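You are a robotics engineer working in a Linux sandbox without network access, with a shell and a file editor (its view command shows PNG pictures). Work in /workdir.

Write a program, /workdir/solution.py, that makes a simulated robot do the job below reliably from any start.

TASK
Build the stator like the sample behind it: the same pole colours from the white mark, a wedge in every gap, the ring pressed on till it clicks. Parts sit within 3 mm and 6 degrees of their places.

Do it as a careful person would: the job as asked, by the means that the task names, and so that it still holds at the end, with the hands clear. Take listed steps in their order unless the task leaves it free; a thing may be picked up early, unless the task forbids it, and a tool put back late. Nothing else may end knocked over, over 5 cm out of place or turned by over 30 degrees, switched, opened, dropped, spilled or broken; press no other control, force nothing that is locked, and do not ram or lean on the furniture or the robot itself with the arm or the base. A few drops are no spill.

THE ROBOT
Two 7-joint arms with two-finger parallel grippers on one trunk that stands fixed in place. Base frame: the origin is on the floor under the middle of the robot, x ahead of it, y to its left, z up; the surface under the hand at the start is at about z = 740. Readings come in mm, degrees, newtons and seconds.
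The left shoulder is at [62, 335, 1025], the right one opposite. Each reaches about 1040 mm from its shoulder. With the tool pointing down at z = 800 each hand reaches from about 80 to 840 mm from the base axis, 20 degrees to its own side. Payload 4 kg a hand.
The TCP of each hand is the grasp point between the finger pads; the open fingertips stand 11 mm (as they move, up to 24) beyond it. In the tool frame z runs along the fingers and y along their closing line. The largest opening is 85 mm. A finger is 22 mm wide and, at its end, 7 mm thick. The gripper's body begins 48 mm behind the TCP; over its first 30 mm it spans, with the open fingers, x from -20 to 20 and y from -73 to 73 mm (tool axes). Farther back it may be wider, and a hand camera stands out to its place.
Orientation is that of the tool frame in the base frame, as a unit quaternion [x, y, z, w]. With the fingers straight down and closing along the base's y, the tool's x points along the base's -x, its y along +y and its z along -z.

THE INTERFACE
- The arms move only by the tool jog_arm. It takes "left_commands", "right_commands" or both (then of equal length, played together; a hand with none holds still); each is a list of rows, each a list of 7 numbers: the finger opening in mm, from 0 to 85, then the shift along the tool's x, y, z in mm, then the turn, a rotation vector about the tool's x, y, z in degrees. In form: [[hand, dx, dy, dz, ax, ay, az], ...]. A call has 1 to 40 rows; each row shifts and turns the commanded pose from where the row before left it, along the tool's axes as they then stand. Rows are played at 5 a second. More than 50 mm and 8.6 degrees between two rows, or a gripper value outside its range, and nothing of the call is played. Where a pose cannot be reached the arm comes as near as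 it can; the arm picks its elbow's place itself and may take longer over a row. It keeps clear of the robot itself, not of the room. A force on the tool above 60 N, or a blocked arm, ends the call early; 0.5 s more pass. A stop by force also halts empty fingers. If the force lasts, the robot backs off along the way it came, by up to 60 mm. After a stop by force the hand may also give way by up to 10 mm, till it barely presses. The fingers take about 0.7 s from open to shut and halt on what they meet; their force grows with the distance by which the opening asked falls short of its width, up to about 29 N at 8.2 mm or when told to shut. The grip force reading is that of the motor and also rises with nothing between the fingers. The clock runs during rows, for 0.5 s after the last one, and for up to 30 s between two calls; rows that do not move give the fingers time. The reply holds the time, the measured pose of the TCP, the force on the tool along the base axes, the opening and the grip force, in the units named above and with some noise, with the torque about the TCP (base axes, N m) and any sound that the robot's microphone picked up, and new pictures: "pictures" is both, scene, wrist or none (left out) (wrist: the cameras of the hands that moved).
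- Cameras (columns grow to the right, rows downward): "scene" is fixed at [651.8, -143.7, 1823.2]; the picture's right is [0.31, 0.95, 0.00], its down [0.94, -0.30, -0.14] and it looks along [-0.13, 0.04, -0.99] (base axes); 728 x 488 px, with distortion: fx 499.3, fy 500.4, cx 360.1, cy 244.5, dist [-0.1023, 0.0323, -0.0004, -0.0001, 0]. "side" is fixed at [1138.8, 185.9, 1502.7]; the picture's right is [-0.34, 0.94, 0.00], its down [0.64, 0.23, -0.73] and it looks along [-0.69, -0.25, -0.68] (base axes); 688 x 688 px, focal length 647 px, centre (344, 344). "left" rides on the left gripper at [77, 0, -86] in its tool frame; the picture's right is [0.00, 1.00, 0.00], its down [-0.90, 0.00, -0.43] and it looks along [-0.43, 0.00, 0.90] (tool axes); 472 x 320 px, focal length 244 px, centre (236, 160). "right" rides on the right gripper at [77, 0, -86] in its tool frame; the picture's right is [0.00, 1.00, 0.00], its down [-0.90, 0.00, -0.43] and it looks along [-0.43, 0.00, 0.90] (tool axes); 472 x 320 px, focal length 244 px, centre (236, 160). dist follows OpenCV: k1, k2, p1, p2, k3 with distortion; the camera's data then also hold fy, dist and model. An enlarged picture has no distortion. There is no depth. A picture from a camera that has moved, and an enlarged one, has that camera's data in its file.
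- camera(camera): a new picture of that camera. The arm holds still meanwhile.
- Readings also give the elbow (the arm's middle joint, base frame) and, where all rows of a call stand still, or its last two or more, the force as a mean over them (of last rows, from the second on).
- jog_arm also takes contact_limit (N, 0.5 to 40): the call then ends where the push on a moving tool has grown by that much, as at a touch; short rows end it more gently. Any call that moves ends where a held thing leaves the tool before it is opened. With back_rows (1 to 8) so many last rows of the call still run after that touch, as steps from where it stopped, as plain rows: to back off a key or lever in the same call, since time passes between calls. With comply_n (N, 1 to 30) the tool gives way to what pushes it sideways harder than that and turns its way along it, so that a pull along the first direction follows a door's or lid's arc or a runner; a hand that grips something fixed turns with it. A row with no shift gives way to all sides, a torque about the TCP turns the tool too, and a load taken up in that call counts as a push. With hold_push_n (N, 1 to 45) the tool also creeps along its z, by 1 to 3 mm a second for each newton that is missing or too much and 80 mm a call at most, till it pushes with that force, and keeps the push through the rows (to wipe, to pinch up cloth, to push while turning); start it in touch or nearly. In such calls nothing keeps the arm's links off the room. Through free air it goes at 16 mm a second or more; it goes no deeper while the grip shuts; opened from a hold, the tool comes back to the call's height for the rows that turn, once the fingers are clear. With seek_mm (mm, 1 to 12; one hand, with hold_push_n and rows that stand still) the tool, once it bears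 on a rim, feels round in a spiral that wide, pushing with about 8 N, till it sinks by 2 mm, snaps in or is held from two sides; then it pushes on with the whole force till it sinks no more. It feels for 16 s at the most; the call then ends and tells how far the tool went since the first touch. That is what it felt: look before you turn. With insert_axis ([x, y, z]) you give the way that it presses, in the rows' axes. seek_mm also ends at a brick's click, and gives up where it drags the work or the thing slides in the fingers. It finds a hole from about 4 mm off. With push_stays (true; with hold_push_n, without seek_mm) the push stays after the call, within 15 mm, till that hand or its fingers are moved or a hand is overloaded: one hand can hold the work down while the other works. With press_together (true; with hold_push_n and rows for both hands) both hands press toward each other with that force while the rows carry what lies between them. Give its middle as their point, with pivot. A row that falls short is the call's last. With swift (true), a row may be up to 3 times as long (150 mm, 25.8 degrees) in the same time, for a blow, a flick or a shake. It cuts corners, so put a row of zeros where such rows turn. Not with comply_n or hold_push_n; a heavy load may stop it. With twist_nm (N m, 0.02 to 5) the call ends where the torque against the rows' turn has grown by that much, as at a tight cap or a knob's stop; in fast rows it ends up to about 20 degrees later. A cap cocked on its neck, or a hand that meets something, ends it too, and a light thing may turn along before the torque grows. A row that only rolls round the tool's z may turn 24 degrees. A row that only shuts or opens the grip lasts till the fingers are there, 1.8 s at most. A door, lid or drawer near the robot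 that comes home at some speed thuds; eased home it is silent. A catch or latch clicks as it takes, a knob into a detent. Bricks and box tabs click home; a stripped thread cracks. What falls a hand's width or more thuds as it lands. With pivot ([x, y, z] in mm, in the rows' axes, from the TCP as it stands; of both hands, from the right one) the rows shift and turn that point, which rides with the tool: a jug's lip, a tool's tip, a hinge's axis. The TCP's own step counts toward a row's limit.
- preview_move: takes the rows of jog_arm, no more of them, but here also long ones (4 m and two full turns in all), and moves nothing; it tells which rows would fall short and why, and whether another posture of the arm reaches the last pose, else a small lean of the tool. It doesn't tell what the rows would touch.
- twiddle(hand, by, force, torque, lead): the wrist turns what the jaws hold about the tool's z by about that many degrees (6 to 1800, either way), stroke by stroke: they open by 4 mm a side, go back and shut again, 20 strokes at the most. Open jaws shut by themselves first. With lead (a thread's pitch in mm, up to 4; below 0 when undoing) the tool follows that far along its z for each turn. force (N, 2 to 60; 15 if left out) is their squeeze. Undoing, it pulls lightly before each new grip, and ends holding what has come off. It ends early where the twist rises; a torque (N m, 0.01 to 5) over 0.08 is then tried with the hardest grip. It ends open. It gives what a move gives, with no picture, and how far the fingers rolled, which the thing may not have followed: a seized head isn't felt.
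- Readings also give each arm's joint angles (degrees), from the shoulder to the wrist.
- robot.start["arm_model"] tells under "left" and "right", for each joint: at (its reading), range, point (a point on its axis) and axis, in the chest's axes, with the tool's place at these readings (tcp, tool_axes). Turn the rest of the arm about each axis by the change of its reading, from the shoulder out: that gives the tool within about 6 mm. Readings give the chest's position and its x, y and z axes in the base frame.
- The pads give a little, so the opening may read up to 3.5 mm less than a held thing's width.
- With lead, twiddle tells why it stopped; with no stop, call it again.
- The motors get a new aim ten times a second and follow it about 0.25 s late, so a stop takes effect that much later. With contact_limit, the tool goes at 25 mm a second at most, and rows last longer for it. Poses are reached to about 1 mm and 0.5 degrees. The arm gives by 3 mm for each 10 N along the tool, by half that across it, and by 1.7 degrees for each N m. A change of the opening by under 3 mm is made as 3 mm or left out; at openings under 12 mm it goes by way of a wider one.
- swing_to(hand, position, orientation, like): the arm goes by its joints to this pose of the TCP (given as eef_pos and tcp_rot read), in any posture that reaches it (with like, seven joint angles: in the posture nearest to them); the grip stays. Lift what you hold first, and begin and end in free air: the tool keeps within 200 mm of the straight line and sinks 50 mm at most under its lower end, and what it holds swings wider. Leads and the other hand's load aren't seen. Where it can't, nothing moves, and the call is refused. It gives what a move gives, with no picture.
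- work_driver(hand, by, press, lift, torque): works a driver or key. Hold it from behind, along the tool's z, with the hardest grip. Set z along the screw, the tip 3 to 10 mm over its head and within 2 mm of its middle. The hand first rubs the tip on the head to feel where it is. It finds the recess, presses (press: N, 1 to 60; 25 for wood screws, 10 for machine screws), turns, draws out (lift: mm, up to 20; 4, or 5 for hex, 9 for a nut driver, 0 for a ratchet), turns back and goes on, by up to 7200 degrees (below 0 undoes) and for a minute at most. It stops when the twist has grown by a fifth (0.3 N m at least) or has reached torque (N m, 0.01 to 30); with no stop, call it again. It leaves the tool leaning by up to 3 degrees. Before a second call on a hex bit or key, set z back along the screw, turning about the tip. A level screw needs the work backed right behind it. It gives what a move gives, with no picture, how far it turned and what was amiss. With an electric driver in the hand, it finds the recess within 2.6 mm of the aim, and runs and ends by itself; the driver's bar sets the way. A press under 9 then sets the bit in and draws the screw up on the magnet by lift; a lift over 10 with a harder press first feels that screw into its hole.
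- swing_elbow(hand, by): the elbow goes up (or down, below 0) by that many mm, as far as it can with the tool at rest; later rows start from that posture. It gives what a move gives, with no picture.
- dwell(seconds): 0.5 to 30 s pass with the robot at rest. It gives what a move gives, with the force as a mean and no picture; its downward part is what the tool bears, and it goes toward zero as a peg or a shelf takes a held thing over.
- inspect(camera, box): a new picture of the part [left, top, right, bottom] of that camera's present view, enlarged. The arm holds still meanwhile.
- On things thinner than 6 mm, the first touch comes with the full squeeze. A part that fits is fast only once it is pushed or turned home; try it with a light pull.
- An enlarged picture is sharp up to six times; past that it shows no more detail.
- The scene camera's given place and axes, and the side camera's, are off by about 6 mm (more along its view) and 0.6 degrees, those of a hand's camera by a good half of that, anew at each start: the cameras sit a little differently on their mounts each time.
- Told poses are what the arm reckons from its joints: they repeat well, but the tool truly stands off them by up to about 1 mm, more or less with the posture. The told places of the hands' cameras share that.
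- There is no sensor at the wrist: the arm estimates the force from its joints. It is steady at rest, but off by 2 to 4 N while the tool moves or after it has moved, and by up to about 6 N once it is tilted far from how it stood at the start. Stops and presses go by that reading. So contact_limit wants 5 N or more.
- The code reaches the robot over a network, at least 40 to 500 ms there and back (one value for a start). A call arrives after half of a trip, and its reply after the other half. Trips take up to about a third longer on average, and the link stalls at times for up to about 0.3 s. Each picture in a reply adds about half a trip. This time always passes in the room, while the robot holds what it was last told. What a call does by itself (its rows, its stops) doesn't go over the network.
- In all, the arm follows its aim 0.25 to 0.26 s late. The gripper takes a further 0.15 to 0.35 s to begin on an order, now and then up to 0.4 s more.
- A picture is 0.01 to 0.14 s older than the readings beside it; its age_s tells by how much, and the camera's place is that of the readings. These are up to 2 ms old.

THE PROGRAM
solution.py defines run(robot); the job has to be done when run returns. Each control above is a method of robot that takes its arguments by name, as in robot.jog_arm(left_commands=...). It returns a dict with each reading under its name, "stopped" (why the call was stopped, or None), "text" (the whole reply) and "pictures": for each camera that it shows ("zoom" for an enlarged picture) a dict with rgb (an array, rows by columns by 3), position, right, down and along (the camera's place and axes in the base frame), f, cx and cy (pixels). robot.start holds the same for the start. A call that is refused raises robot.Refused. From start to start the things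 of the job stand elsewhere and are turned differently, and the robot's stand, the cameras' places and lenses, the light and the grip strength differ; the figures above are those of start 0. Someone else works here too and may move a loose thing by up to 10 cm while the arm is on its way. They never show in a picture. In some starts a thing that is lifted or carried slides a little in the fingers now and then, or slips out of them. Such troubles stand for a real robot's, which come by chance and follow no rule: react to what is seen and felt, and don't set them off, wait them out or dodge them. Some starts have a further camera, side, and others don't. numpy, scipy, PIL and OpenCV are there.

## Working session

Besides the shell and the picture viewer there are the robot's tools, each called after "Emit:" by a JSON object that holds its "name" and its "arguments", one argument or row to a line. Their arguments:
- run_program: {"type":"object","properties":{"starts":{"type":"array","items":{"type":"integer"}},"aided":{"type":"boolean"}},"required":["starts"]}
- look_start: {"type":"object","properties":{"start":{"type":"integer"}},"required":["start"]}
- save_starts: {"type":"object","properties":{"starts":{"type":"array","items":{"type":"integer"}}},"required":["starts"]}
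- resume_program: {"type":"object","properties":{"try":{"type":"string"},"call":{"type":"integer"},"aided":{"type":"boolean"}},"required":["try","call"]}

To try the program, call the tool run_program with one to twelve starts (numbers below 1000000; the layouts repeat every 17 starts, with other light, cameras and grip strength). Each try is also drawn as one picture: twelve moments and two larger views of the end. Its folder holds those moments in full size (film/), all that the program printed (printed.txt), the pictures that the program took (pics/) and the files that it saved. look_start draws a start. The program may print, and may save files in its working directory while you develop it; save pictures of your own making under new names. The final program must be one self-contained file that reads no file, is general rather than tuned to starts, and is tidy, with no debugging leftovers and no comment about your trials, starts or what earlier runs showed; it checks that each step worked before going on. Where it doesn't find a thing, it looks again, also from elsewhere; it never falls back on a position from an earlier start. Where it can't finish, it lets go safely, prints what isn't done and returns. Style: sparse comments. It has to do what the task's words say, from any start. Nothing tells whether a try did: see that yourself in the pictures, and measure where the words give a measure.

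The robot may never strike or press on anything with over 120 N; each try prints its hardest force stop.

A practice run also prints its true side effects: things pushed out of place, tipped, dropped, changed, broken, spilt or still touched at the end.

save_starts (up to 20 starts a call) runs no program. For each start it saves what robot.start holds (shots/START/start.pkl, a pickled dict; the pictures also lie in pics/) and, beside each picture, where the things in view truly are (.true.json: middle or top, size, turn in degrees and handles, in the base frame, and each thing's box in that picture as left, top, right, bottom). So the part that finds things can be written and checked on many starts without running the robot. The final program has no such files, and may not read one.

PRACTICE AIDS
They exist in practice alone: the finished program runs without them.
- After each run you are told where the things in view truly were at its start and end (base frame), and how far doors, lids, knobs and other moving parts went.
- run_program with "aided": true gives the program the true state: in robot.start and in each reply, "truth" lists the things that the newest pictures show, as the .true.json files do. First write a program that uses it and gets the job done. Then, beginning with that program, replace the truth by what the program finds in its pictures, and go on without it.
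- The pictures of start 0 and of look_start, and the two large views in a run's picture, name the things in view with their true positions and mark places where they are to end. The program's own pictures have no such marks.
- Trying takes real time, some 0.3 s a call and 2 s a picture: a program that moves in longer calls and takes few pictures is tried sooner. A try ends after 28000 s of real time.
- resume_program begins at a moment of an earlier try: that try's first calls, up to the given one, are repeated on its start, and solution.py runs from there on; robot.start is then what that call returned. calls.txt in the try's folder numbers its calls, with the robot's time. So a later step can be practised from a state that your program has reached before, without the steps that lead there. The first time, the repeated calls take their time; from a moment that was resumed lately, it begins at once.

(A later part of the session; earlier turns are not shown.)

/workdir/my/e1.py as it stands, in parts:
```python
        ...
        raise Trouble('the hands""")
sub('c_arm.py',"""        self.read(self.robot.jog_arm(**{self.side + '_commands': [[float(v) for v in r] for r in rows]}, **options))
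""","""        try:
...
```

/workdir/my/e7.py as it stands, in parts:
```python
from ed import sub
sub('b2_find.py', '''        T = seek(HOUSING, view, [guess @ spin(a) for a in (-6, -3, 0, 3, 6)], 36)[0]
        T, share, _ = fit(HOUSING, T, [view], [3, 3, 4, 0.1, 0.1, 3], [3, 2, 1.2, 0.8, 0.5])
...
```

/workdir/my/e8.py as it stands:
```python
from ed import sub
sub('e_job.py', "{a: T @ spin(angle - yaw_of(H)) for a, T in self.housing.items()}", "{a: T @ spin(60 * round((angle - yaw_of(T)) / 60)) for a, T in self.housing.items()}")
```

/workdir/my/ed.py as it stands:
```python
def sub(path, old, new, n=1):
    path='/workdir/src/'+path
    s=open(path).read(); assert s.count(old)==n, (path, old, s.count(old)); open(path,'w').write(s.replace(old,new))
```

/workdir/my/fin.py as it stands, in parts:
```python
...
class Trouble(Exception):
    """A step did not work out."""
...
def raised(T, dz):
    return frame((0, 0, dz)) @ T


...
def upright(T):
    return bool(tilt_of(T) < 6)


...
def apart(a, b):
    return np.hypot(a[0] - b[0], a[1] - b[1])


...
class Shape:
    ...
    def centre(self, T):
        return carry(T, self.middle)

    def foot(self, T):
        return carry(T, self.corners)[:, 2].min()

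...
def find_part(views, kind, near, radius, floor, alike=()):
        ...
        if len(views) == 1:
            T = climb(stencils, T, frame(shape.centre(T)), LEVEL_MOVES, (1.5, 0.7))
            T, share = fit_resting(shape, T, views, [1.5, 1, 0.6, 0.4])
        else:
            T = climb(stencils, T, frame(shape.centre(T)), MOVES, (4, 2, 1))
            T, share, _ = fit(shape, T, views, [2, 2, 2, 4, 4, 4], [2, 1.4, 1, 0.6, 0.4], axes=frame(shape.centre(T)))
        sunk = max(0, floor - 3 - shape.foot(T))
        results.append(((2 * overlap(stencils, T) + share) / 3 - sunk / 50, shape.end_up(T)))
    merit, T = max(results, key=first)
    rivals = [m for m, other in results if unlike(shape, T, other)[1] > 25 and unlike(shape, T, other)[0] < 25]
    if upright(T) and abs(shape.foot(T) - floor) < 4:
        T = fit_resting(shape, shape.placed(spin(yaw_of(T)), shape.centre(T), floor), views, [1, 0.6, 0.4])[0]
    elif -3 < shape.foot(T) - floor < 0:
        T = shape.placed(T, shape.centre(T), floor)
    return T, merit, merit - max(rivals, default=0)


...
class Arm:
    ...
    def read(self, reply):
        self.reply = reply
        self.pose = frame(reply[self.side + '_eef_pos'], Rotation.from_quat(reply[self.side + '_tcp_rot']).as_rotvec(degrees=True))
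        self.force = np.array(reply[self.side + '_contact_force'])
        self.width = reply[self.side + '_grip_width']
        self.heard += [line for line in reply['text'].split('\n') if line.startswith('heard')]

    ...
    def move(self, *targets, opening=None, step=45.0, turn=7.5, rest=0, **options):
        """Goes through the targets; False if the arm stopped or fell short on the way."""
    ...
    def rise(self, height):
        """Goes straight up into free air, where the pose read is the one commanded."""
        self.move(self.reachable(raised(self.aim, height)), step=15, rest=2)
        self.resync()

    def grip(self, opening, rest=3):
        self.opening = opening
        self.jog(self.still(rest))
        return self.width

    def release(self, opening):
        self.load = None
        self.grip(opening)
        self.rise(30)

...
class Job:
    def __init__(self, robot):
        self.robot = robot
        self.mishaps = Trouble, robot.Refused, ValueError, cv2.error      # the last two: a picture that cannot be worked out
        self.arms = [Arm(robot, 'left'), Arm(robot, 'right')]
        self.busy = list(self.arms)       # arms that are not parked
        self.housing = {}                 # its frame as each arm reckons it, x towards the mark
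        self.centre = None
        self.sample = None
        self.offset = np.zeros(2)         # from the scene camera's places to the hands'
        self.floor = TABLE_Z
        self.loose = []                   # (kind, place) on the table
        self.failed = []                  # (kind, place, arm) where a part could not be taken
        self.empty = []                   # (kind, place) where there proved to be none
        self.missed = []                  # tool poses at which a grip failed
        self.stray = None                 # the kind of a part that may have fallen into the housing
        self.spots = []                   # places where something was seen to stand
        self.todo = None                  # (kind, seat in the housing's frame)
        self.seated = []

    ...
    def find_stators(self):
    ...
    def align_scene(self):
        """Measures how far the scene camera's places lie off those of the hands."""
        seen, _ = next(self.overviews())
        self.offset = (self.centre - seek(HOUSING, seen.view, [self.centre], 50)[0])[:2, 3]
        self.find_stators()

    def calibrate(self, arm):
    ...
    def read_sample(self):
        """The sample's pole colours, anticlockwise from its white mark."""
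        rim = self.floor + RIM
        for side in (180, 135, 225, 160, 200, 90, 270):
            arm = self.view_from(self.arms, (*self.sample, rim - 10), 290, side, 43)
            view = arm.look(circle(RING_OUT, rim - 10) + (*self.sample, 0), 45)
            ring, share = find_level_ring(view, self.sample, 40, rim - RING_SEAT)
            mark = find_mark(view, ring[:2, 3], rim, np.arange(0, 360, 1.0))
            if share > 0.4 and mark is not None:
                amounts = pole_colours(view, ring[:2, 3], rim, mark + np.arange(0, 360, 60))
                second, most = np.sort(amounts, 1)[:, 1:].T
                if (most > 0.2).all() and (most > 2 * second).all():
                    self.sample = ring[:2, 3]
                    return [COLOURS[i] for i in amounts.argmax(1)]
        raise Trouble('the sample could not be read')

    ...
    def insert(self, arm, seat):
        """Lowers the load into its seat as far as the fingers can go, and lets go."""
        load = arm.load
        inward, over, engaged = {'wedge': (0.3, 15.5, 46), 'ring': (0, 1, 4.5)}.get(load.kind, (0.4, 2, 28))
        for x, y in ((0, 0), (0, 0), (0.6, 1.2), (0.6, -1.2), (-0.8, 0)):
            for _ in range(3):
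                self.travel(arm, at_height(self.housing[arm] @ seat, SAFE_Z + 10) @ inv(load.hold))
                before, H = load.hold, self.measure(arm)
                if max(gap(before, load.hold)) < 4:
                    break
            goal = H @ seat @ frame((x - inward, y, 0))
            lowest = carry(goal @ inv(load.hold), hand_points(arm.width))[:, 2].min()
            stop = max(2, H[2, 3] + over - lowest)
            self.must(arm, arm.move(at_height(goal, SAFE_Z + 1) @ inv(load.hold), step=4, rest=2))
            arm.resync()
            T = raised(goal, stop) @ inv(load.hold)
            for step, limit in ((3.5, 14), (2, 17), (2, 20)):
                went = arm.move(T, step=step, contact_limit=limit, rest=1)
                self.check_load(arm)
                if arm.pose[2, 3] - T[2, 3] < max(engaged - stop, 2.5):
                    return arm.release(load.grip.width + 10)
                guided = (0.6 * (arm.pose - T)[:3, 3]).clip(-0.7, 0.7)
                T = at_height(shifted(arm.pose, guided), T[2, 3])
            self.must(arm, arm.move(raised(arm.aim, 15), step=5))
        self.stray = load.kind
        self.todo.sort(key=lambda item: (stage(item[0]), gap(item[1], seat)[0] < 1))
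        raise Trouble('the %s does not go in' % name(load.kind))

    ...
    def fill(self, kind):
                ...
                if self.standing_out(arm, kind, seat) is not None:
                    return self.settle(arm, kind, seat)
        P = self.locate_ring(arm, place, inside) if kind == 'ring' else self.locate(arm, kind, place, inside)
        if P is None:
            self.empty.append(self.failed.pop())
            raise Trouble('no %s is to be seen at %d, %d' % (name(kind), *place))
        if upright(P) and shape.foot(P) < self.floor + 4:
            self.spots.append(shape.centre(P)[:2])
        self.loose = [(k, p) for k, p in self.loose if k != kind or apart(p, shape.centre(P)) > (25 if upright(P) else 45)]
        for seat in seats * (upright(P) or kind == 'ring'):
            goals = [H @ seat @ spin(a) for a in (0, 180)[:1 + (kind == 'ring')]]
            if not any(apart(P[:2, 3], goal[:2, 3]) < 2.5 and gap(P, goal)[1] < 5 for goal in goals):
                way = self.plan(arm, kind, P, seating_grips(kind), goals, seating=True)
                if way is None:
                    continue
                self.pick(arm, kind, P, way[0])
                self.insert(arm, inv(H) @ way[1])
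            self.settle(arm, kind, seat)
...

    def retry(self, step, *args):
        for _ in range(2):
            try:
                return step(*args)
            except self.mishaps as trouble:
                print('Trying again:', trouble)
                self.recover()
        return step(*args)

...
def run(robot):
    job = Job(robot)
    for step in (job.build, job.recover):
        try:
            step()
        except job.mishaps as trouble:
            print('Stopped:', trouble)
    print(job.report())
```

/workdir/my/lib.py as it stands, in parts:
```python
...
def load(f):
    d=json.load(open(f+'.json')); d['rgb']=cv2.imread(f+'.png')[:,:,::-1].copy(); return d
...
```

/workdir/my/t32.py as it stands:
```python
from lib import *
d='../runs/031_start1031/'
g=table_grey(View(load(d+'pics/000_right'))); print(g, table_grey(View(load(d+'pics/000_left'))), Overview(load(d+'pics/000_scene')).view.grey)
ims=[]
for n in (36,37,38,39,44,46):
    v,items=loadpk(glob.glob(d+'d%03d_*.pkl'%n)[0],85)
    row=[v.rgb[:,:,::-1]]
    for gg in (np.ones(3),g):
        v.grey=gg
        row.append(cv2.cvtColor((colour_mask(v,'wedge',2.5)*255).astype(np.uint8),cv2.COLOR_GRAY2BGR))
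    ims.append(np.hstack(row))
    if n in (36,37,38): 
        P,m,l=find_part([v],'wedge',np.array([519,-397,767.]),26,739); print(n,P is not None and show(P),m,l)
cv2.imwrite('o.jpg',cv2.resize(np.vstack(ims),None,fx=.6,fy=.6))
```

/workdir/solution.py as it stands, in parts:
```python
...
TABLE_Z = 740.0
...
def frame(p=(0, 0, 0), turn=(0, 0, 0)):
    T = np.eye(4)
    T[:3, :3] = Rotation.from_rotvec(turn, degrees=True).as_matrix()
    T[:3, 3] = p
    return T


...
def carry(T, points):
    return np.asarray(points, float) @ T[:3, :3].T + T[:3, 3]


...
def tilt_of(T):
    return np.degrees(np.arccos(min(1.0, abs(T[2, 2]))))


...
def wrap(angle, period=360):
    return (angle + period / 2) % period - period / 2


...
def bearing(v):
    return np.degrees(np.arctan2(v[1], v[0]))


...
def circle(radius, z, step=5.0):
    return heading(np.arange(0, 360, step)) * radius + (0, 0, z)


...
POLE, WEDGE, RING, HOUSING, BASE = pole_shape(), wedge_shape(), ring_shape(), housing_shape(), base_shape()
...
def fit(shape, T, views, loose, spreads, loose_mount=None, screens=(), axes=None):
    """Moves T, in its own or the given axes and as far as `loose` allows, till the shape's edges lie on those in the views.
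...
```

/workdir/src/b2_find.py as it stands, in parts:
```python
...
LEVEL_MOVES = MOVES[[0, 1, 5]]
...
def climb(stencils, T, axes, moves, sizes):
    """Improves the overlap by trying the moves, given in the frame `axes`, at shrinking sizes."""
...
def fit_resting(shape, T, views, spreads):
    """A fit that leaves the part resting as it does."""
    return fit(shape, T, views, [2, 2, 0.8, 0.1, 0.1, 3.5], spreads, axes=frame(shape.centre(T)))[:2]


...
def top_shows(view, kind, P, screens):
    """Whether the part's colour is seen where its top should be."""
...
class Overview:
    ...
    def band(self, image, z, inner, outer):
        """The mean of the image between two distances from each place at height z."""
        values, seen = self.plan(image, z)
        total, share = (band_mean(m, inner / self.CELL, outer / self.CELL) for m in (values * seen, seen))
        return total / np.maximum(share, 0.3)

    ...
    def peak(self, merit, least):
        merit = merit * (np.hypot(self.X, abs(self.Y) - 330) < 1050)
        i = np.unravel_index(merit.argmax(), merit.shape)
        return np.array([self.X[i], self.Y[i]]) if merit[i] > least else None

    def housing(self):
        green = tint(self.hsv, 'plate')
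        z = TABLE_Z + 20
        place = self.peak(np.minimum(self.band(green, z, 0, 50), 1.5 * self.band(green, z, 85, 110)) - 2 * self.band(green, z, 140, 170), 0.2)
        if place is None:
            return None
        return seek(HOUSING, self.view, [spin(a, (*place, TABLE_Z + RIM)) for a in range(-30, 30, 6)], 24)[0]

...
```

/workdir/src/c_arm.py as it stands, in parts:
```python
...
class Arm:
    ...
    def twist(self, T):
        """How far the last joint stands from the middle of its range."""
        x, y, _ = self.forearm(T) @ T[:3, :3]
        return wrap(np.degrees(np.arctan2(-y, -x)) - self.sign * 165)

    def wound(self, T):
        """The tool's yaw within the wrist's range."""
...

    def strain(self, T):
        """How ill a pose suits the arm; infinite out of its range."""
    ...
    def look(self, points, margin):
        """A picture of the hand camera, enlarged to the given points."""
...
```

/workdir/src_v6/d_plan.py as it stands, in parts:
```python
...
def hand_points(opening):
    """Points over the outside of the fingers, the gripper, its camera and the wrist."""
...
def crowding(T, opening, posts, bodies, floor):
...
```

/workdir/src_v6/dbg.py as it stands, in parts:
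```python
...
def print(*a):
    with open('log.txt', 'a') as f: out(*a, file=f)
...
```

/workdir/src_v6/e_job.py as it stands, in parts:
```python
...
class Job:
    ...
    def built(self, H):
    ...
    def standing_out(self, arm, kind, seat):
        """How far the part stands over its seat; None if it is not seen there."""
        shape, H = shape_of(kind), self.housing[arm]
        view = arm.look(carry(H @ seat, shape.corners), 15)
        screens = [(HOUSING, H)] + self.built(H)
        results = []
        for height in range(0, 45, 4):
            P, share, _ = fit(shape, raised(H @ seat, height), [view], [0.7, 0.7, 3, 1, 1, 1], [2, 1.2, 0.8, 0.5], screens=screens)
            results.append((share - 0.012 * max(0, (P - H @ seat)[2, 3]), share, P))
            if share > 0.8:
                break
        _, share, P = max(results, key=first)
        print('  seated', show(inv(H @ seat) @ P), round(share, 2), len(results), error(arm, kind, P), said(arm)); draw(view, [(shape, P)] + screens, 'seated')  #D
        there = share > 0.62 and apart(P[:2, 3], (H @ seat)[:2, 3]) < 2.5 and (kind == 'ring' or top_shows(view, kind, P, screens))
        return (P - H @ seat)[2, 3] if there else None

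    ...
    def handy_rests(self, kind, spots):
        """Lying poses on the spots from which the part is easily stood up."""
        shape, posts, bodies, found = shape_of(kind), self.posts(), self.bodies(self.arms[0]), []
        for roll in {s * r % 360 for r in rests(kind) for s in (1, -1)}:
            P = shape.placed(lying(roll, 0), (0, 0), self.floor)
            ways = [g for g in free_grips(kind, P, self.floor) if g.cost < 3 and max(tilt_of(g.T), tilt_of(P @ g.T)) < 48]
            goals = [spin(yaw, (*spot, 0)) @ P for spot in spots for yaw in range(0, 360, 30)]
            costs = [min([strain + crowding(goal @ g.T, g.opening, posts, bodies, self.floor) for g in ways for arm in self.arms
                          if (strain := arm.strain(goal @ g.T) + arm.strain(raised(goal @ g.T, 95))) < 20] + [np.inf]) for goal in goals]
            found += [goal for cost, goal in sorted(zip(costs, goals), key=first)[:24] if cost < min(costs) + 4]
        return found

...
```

```bash
cd /workdir/my; python - <<'E'
from ed import sub
sub('c_arm.py',"self.force = np.array(reply[self.side + '_contact_force'])\n","self.force = np.array(reply[self.side + '_contact_force'])  #D\n")
sub('b2_find.py',"""    merit, T = max(results, key=first)
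    flat = rated""","""    _, T = max(results, key=first)
    flat = rated""")
sub('e_job.py',"""                went = arm.move(T, step=step, contact_limit=limit, rest=1)
                print('  down', went, round""","""                arm.move(T, step=step, contact_limit=limit, rest=1)
                print('  down', not arm.reply['stopped'], round""")
sub('e_job.py',"""        self.loose = [(k, p) for k, p in self.loose if k != kind or apart(p, shape.centre(P)) > (25 if upright(P) else 45)]
""","""        extent = 0.9 * shape.radius + (0 if upright(P) else 18)
        self.loose = [(k, p) for k, p in self.loose if k != kind or apart(p, shape.centre(P)) > extent]
""")
sub('e_job.py',"""        raise Trouble('the sample could not be read')""","""        self.find_stators()
        raise Trouble('the sample could not be read')""")
sub('e_job.py',"""    def retry(self, step, *args):""","""    def let_go(self):
        \"\"\"Lowers a load that could not be carried off till it touches, and opens the hand.\"\"\"
        for arm in self.arms:
            if load := arm.load:
                arm.move(raised(arm.aim, self.floor - load.shape.foot(arm.aim @ load.hold)), step=4, contact_limit=6)
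                arm.release(load.grip.opening)
                arm.rise(80)

    def retry(self, step, *args):""")
sub('e_job.py',"for step in (job.build, job.recover):","for step in (job.build, job.recover, job.let_go):")
sub('e_job.py',"""        self.mishaps = Trouble, robot.Refused, ValueError, cv2.error      # the last two: a picture that cannot be worked out
""","""        self.mishaps = Trouble, robot.Refused, ValueError, cv2.error      # the last two: an unusable picture
""")
E
cd ..; ./final.sh my/fin.py; awk 'length>130 {print FILENAME":"FNR": "$0}' my/fin.py
```

```text
my/fin.py:509:         inner, outer, counted = (cv2.matchTemplate(np.pad(image, n)[y:y + h + 2 * n, x:x + w + 2 * n], t[y:y + h, x:x + w], cv2.TM_CCORR)
my/fin.py:597:     fits = [fit_resting(shape, T, [view], spreads) for T in (P, climb([stencil], P, frame(shape.centre(P)), LEVEL_MOVES, (1.5, 0.7)))]
my/fin.py:625:     moves = [(1, 0, 0, 0, 0, 0), (0, 0, 1, 0, 0, 0), (0, 0, 0, 0, 1, 0), (1, 0, 0, 0, -1, 0), (1, 0, -1, 0, 0, 0), (0, 0.4, 0, 0, 0, 0)]
my/fin.py:789:         lens = np.array([[picture['f'], 0, picture['cx'] - 0.5], [0, picture.get('fy', picture['f']), picture['cy'] - 0.5], [0, 0, 1]])
my/fin.py:822:         place = self.peak(np.minimum(self.band(green, z, 0, 50), 1.5 * self.band(green, z, 85, 110)) - 2 * self.band(green, z, 140, 170), 0.2)
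my/fin.py:895:         self.pose = frame(reply[self.side + '_eef_pos'], Rotation.from_quat(reply[self.side + '_tcp_rot']).as_rotvec(degrees=True))
my/fin.py:932:         return (max(0, far - 690) / 20) ** 2 + (max(0, twist - 115) / 20) ** 2 + (max(0, 0.35 - bend) / 0.15) ** 2 + (tilt_of(T) / 20) ** 2
my/fin.py:963:             end_yaw = yaw + wrap(end_yaw - yaw) if abs(wrap(end_yaw - yaw)) < 10 and abs(self.twist(target)) > 160 else self.wound(target)
my/fin.py:1088:     return np.vstack([np.stack(np.meshgrid(*box), -1).reshape(-1, 3) for box in boxes] + [circle(54, z, 30) for z in range(-82, -300, -24)])
my/fin.py:1178:         points = np.vstack([hand_points(arm.width), carry(arm.load.hold, arm.load.shape.corners)]) if arm.load else hand_points(85)
my/fin.py:1341:             sure, side = merit > 0.7 and lead > 0.04 and (n > 0 or upright(P) and not inside), bearing(views[-1].eye - target) + 100
my/fin.py:1449:             P, share, _ = fit(shape, raised(H @ seat, height), [view], [0.7, 0.7, 3, 1, 1, 1], [2, 1.2, 0.8, 0.5], screens=screens)
my/fin.py:1454:         there = share > 0.62 and apart(P[:2, 3], (H @ seat)[:2, 3]) < 2.5 and (kind == 'ring' or top_shows(view, kind, P, screens))
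my/fin.py:1561:                           if (strain := arm.strain(goal @ g.T) + arm.strain(raised(goal @ g.T, 95))) < 20] + [np.inf]) for goal in goals]
```

```bash
cd /workdir/my; python - <<'E'
from ed import sub
sub('b2_find.py',"""        inner, outer, counted = (cv2.matchTemplate(np.pad(image, n)[y:y + h + 2 * n, x:x + w + 2 * n], t[y:y + h, x:x + w], cv2.TM_CCORR)
""","""        window, box = np.s_[y:y + h + 2 * n, x:x + w + 2 * n], np.s_[y:y + h, x:x + w]
        inner, outer, counted = (cv2.matchTemplate(np.pad(image, n)[window], t[box], cv2.TM_CCORR)
""")
sub('b2_find.py',"""    fits = [fit_resting(shape, T, [view], spreads) for T in (P, climb([stencil], P, frame(shape.centre(P)), LEVEL_MOVES, (1.5, 0.7)))]
""","""    by_colour = climb([stencil], P, frame(shape.centre(P)), LEVEL_MOVES, (1.5, 0.7))
    fits = [fit_resting(shape, T, [view], spreads) for T in (P, by_colour)]
""")
sub('b2_find.py',"""(0, 0, 0, 0, 1, 0), (1, 0, 0, 0, -1, 0), (1, 0, -1,""","""(0, 0, 0, 0, 1, 0),
             (1, 0, 0, 0, -1, 0), (1, 0, -1,""")
sub('b2_find.py',"""        lens = np.array([[picture['f'], 0, picture['cx'] - 0.5], [0, picture.get('fy', picture['f']), picture['cy'] - 0.5], [0, 0, 1]])
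        ideal = lens.copy()
        ideal[1, 1] = picture['f']
""","""        lens, ideal = (np.array([[picture['f'], 0, picture['cx'] - 0.5], [0, fy, picture['cy'] - 0.5], [0, 0, 1]])
                       for fy in (picture.get('fy', picture['f']), picture['f']))
""")
sub('b2_find.py',"""        z = TABLE_Z + 20
        place = self.peak(np.minimum(self.band(green, z, 0, 50), 1.5 * self.band(green, z, 85, 110)) - 2 * self.band(green, z, 140, 170), 0.2)
""","""        bore, plate, beyond = (self.band(green, TABLE_Z + 20, *radii) for radii in ((0, 50), (85, 110), (140, 170)))
        place = self.peak(np.minimum(bore, 1.5 * plate) - 2 * beyond, 0.2)
""")
sub('c_arm.py',"""        self.pose = frame(reply[self.side + '_eef_pos'], Rotation.from_quat(reply[self.side + '_tcp_rot']).as_rotvec(degrees=True))
""","""        turn = Rotation.from_quat(reply[self.side + '_tcp_rot']).as_rotvec(degrees=True)
        self.pose = frame(reply[self.side + '_eef_pos'], turn)
""")
sub('c_arm.py',"""        return (max(0, far - 690) / 20) ** 2 + (max(0, twist - 115) / 20) ** 2 + (max(0, 0.35 - bend) / 0.15) ** 2 + (tilt_of(T) / 20) ** 2
""","""        return sum(max(0, over) ** 2 for over in ((far - 690) / 20, (twist - 115) / 20, (0.35 - bend) / 0.15, tilt_of(T) / 20))
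""")
sub('c_arm.py',"""            end_yaw = yaw + wrap(end_yaw - yaw) if abs(wrap(end_yaw - yaw)) < 10 and abs(self.twist(target)) > 160 else self.wound(target)
""","""            at_limit = abs(wrap(end_yaw - yaw)) < 10 and abs(self.twist(target)) > 160
            end_yaw = yaw + wrap(end_yaw - yaw) if at_limit else self.wound(target)
""")
sub('d_plan.py',"""    return np.vstack([np.stack(np.meshgrid(*box), -1).reshape(-1, 3) for box in boxes] + [circle(54, z, 30) for z in range(-82, -300, -24)])
""","""    wrist = [circle(54, z, 30) for z in range(-82, -300, -24)]
    return np.vstack([np.stack(np.meshgrid(*box), -1).reshape(-1, 3) for box in boxes] + wrist)
""")
sub('e_job.py',"""        points = np.vstack([hand_points(arm.width), carry(arm.load.hold, arm.load.shape.corners)]) if arm.load else hand_points(85)
""","""        points = hand_points(85)
        if arm.load:
            points = np.vstack([hand_points(arm.width), carry(arm.load.hold, arm.load.shape.corners)])
""")
sub('e_job.py',"""            sure, side = merit > 0.7 and lead > 0.04 and (n > 0 or upright(P) and not inside), bearing(views[-1].eye - target) + 100
""","""            sure = merit > 0.7 and lead > 0.04 and (n > 0 or upright(P) and not inside)
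            side = bearing(views[-1].eye - target) + 100
""")
sub('e_job.py',"""            P, share, _ = fit(shape, raised(H @ seat, height), [view], [0.7, 0.7, 3, 1, 1, 1], [2, 1.2, 0.8, 0.5], screens=screens)
            results.append((share - 0.012 * max(0, (P - H @ seat)[2, 3]), share, P))
""","""            P, share, _ = fit(shape, raised(home, height), [view], [0.7, 0.7, 3, 1, 1, 1], [2, 1.2, 0.8, 0.5], screens=screens)
            results.append((share - 0.012 * max(0, (P - home)[2, 3]), share, P))
""")
sub('e_job.py',"""        view = arm.look(carry(H @ seat, shape.corners), 15)
        screens = [(HOUSING, H)] + self.built(H)
""","""        home, screens = H @ seat, [(HOUSING, H)] + self.built(H)
        view = arm.look(carry(home, shape.corners), 15)
""")
sub('e_job.py',"""        there = share > 0.62 and apart(P[:2, 3], (H @ seat)[:2, 3]) < 2.5 and (kind == 'ring' or top_shows(view, kind, P, screens))
        return (P - H @ seat)[2, 3] if there else None
""","""        there = share > 0.62 and apart(P[:2, 3], home[:2, 3]) < 2.5 and (kind == 'ring' or top_shows(view, kind, P, screens))
        return (P - home)[2, 3] if there else None
""")
sub('e_job.py',"""            costs = [min([strain + crowding(goal @ g.T, g.opening, posts, bodies, self.floor) for g in ways for arm in self.arms
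                          if (strain := arm.strain(goal @ g.T) + arm.strain(raised(goal @ g.T, 95))) < 20] + [np.inf]) for goal in goals]
""","""            costs = [min([strain + crowding(goal @ g.T, g.opening, posts, bodies, self.floor) for g in ways for arm in self.arms
                          if (strain := arm.strain(goal @ g.T) + arm.strain(raised(goal @ g.T, 95))) < 20], default=np.inf)
                     for goal in goals]
""")
E
cd ..; ./build.sh; cd my; OMP_NUM_THREADS=1 python t32.py | grep -v found; cd ..; ./final.sh; awk 'length>130' solution.py | wc -l; grep -c '#D' solution.py; sed -n '/^class Overview/,/def plan/p' solution.py; tail -45 solution.py
```

```text
[1.1379322 1.0058138 0.8566156] [0.97117907 1.0297543  0.9994492 ] [0.9997591 1.0344267 0.9671153]
36 [515.08, -397.54, 739.04, 0.0, -0.0, -150.63] 0.89273435 0.10229522
37 [514.77, -397.24, 739.02, -0.01, 0.0, -150.2] 0.9386122 0.1846227
38 [515.42, -397.12, 739.04, -0.01, -0.0, -154.35] 0.84733325 0.07318771
0
0
class Overview:
    """The work area as the scene camera shows it, redrawn from straight above."""
    CELL = 2.5
    X, Y = np.meshgrid(np.arange(250, 1150, CELL), np.arange(-750, 700, CELL), indexing='ij')

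    def __init__(self, picture):
        lens, ideal = (np.array([[picture['f'], 0, picture['cx'] - 0.5], [0, fy, picture['cy'] - 0.5], [0, 0, 1]])
                       for fy in (picture.get('fy', picture['f']), picture['f']))
        distortion = np.array(picture.get('dist', np.zeros(5)), float)
        self.view = View(dict(picture, rgb=cv2.undistort(picture['rgb'], lens, distortion, None, ideal)))
        self.view.grey = table_grey(self.view)
        self.hsv = balanced_hsv(self.view)
        self.grey = (self.hsv[..., 1] < 0.13) & (self.hsv[..., 2] > 0.15)

    def colour(self, kind):
        return tint(self.hsv, 'far ' + kind if kind in ('blue', 'wedge') else kind)

    def plan(self, image, z):
            self.todo, self.stray = [self.seated.pop()], 'ring'      # the next go first looks where the ring is
            raise

    def assemble(self):
        setbacks = 0
        while self.todo:
            kind, left = self.stray or self.todo[0][0], len(self.todo)
            for arm in self.arms:
                arm.heard = []
            try:
                self.fill(kind)
            except self.mishaps as trouble:
                print('Trying again:', trouble)
                self.recover()
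                self.retry(self.survey, setbacks % 4 == 3)
                if setbacks % 3 == 2:
                    self.todo.sort(key=lambda item: (stage(item[0]), item[0] == kind))
            setbacks = 0 if len(self.todo) < left else setbacks + 1
            if setbacks > 14:
                raise Trouble('the %s could not be fitted' % name(kind))

    def report(self):
        if self.locked():
            return 'Done: poles and wedges are seated and the ring has clicked.'
        if self.todo is None:
            return 'Not done: no part is fitted.'
        return 'Not done: ' + ', '.join(['fitting a ' + name(kind) for kind, _ in self.todo] + ['locking the ring']) + '.'


def stage(kind):
    return {'wedge': 1, 'ring': 2}.get(kind, 0)


def name(kind):
    return kind + ' pole' if kind in COLOURS else kind


def run(robot):
    job = Job(robot)
    for step in (job.build, job.recover, job.let_go):
        try:
            step()
        except job.mishaps as trouble:
            print('Stopped:', trouble)
    print(job.report())
```

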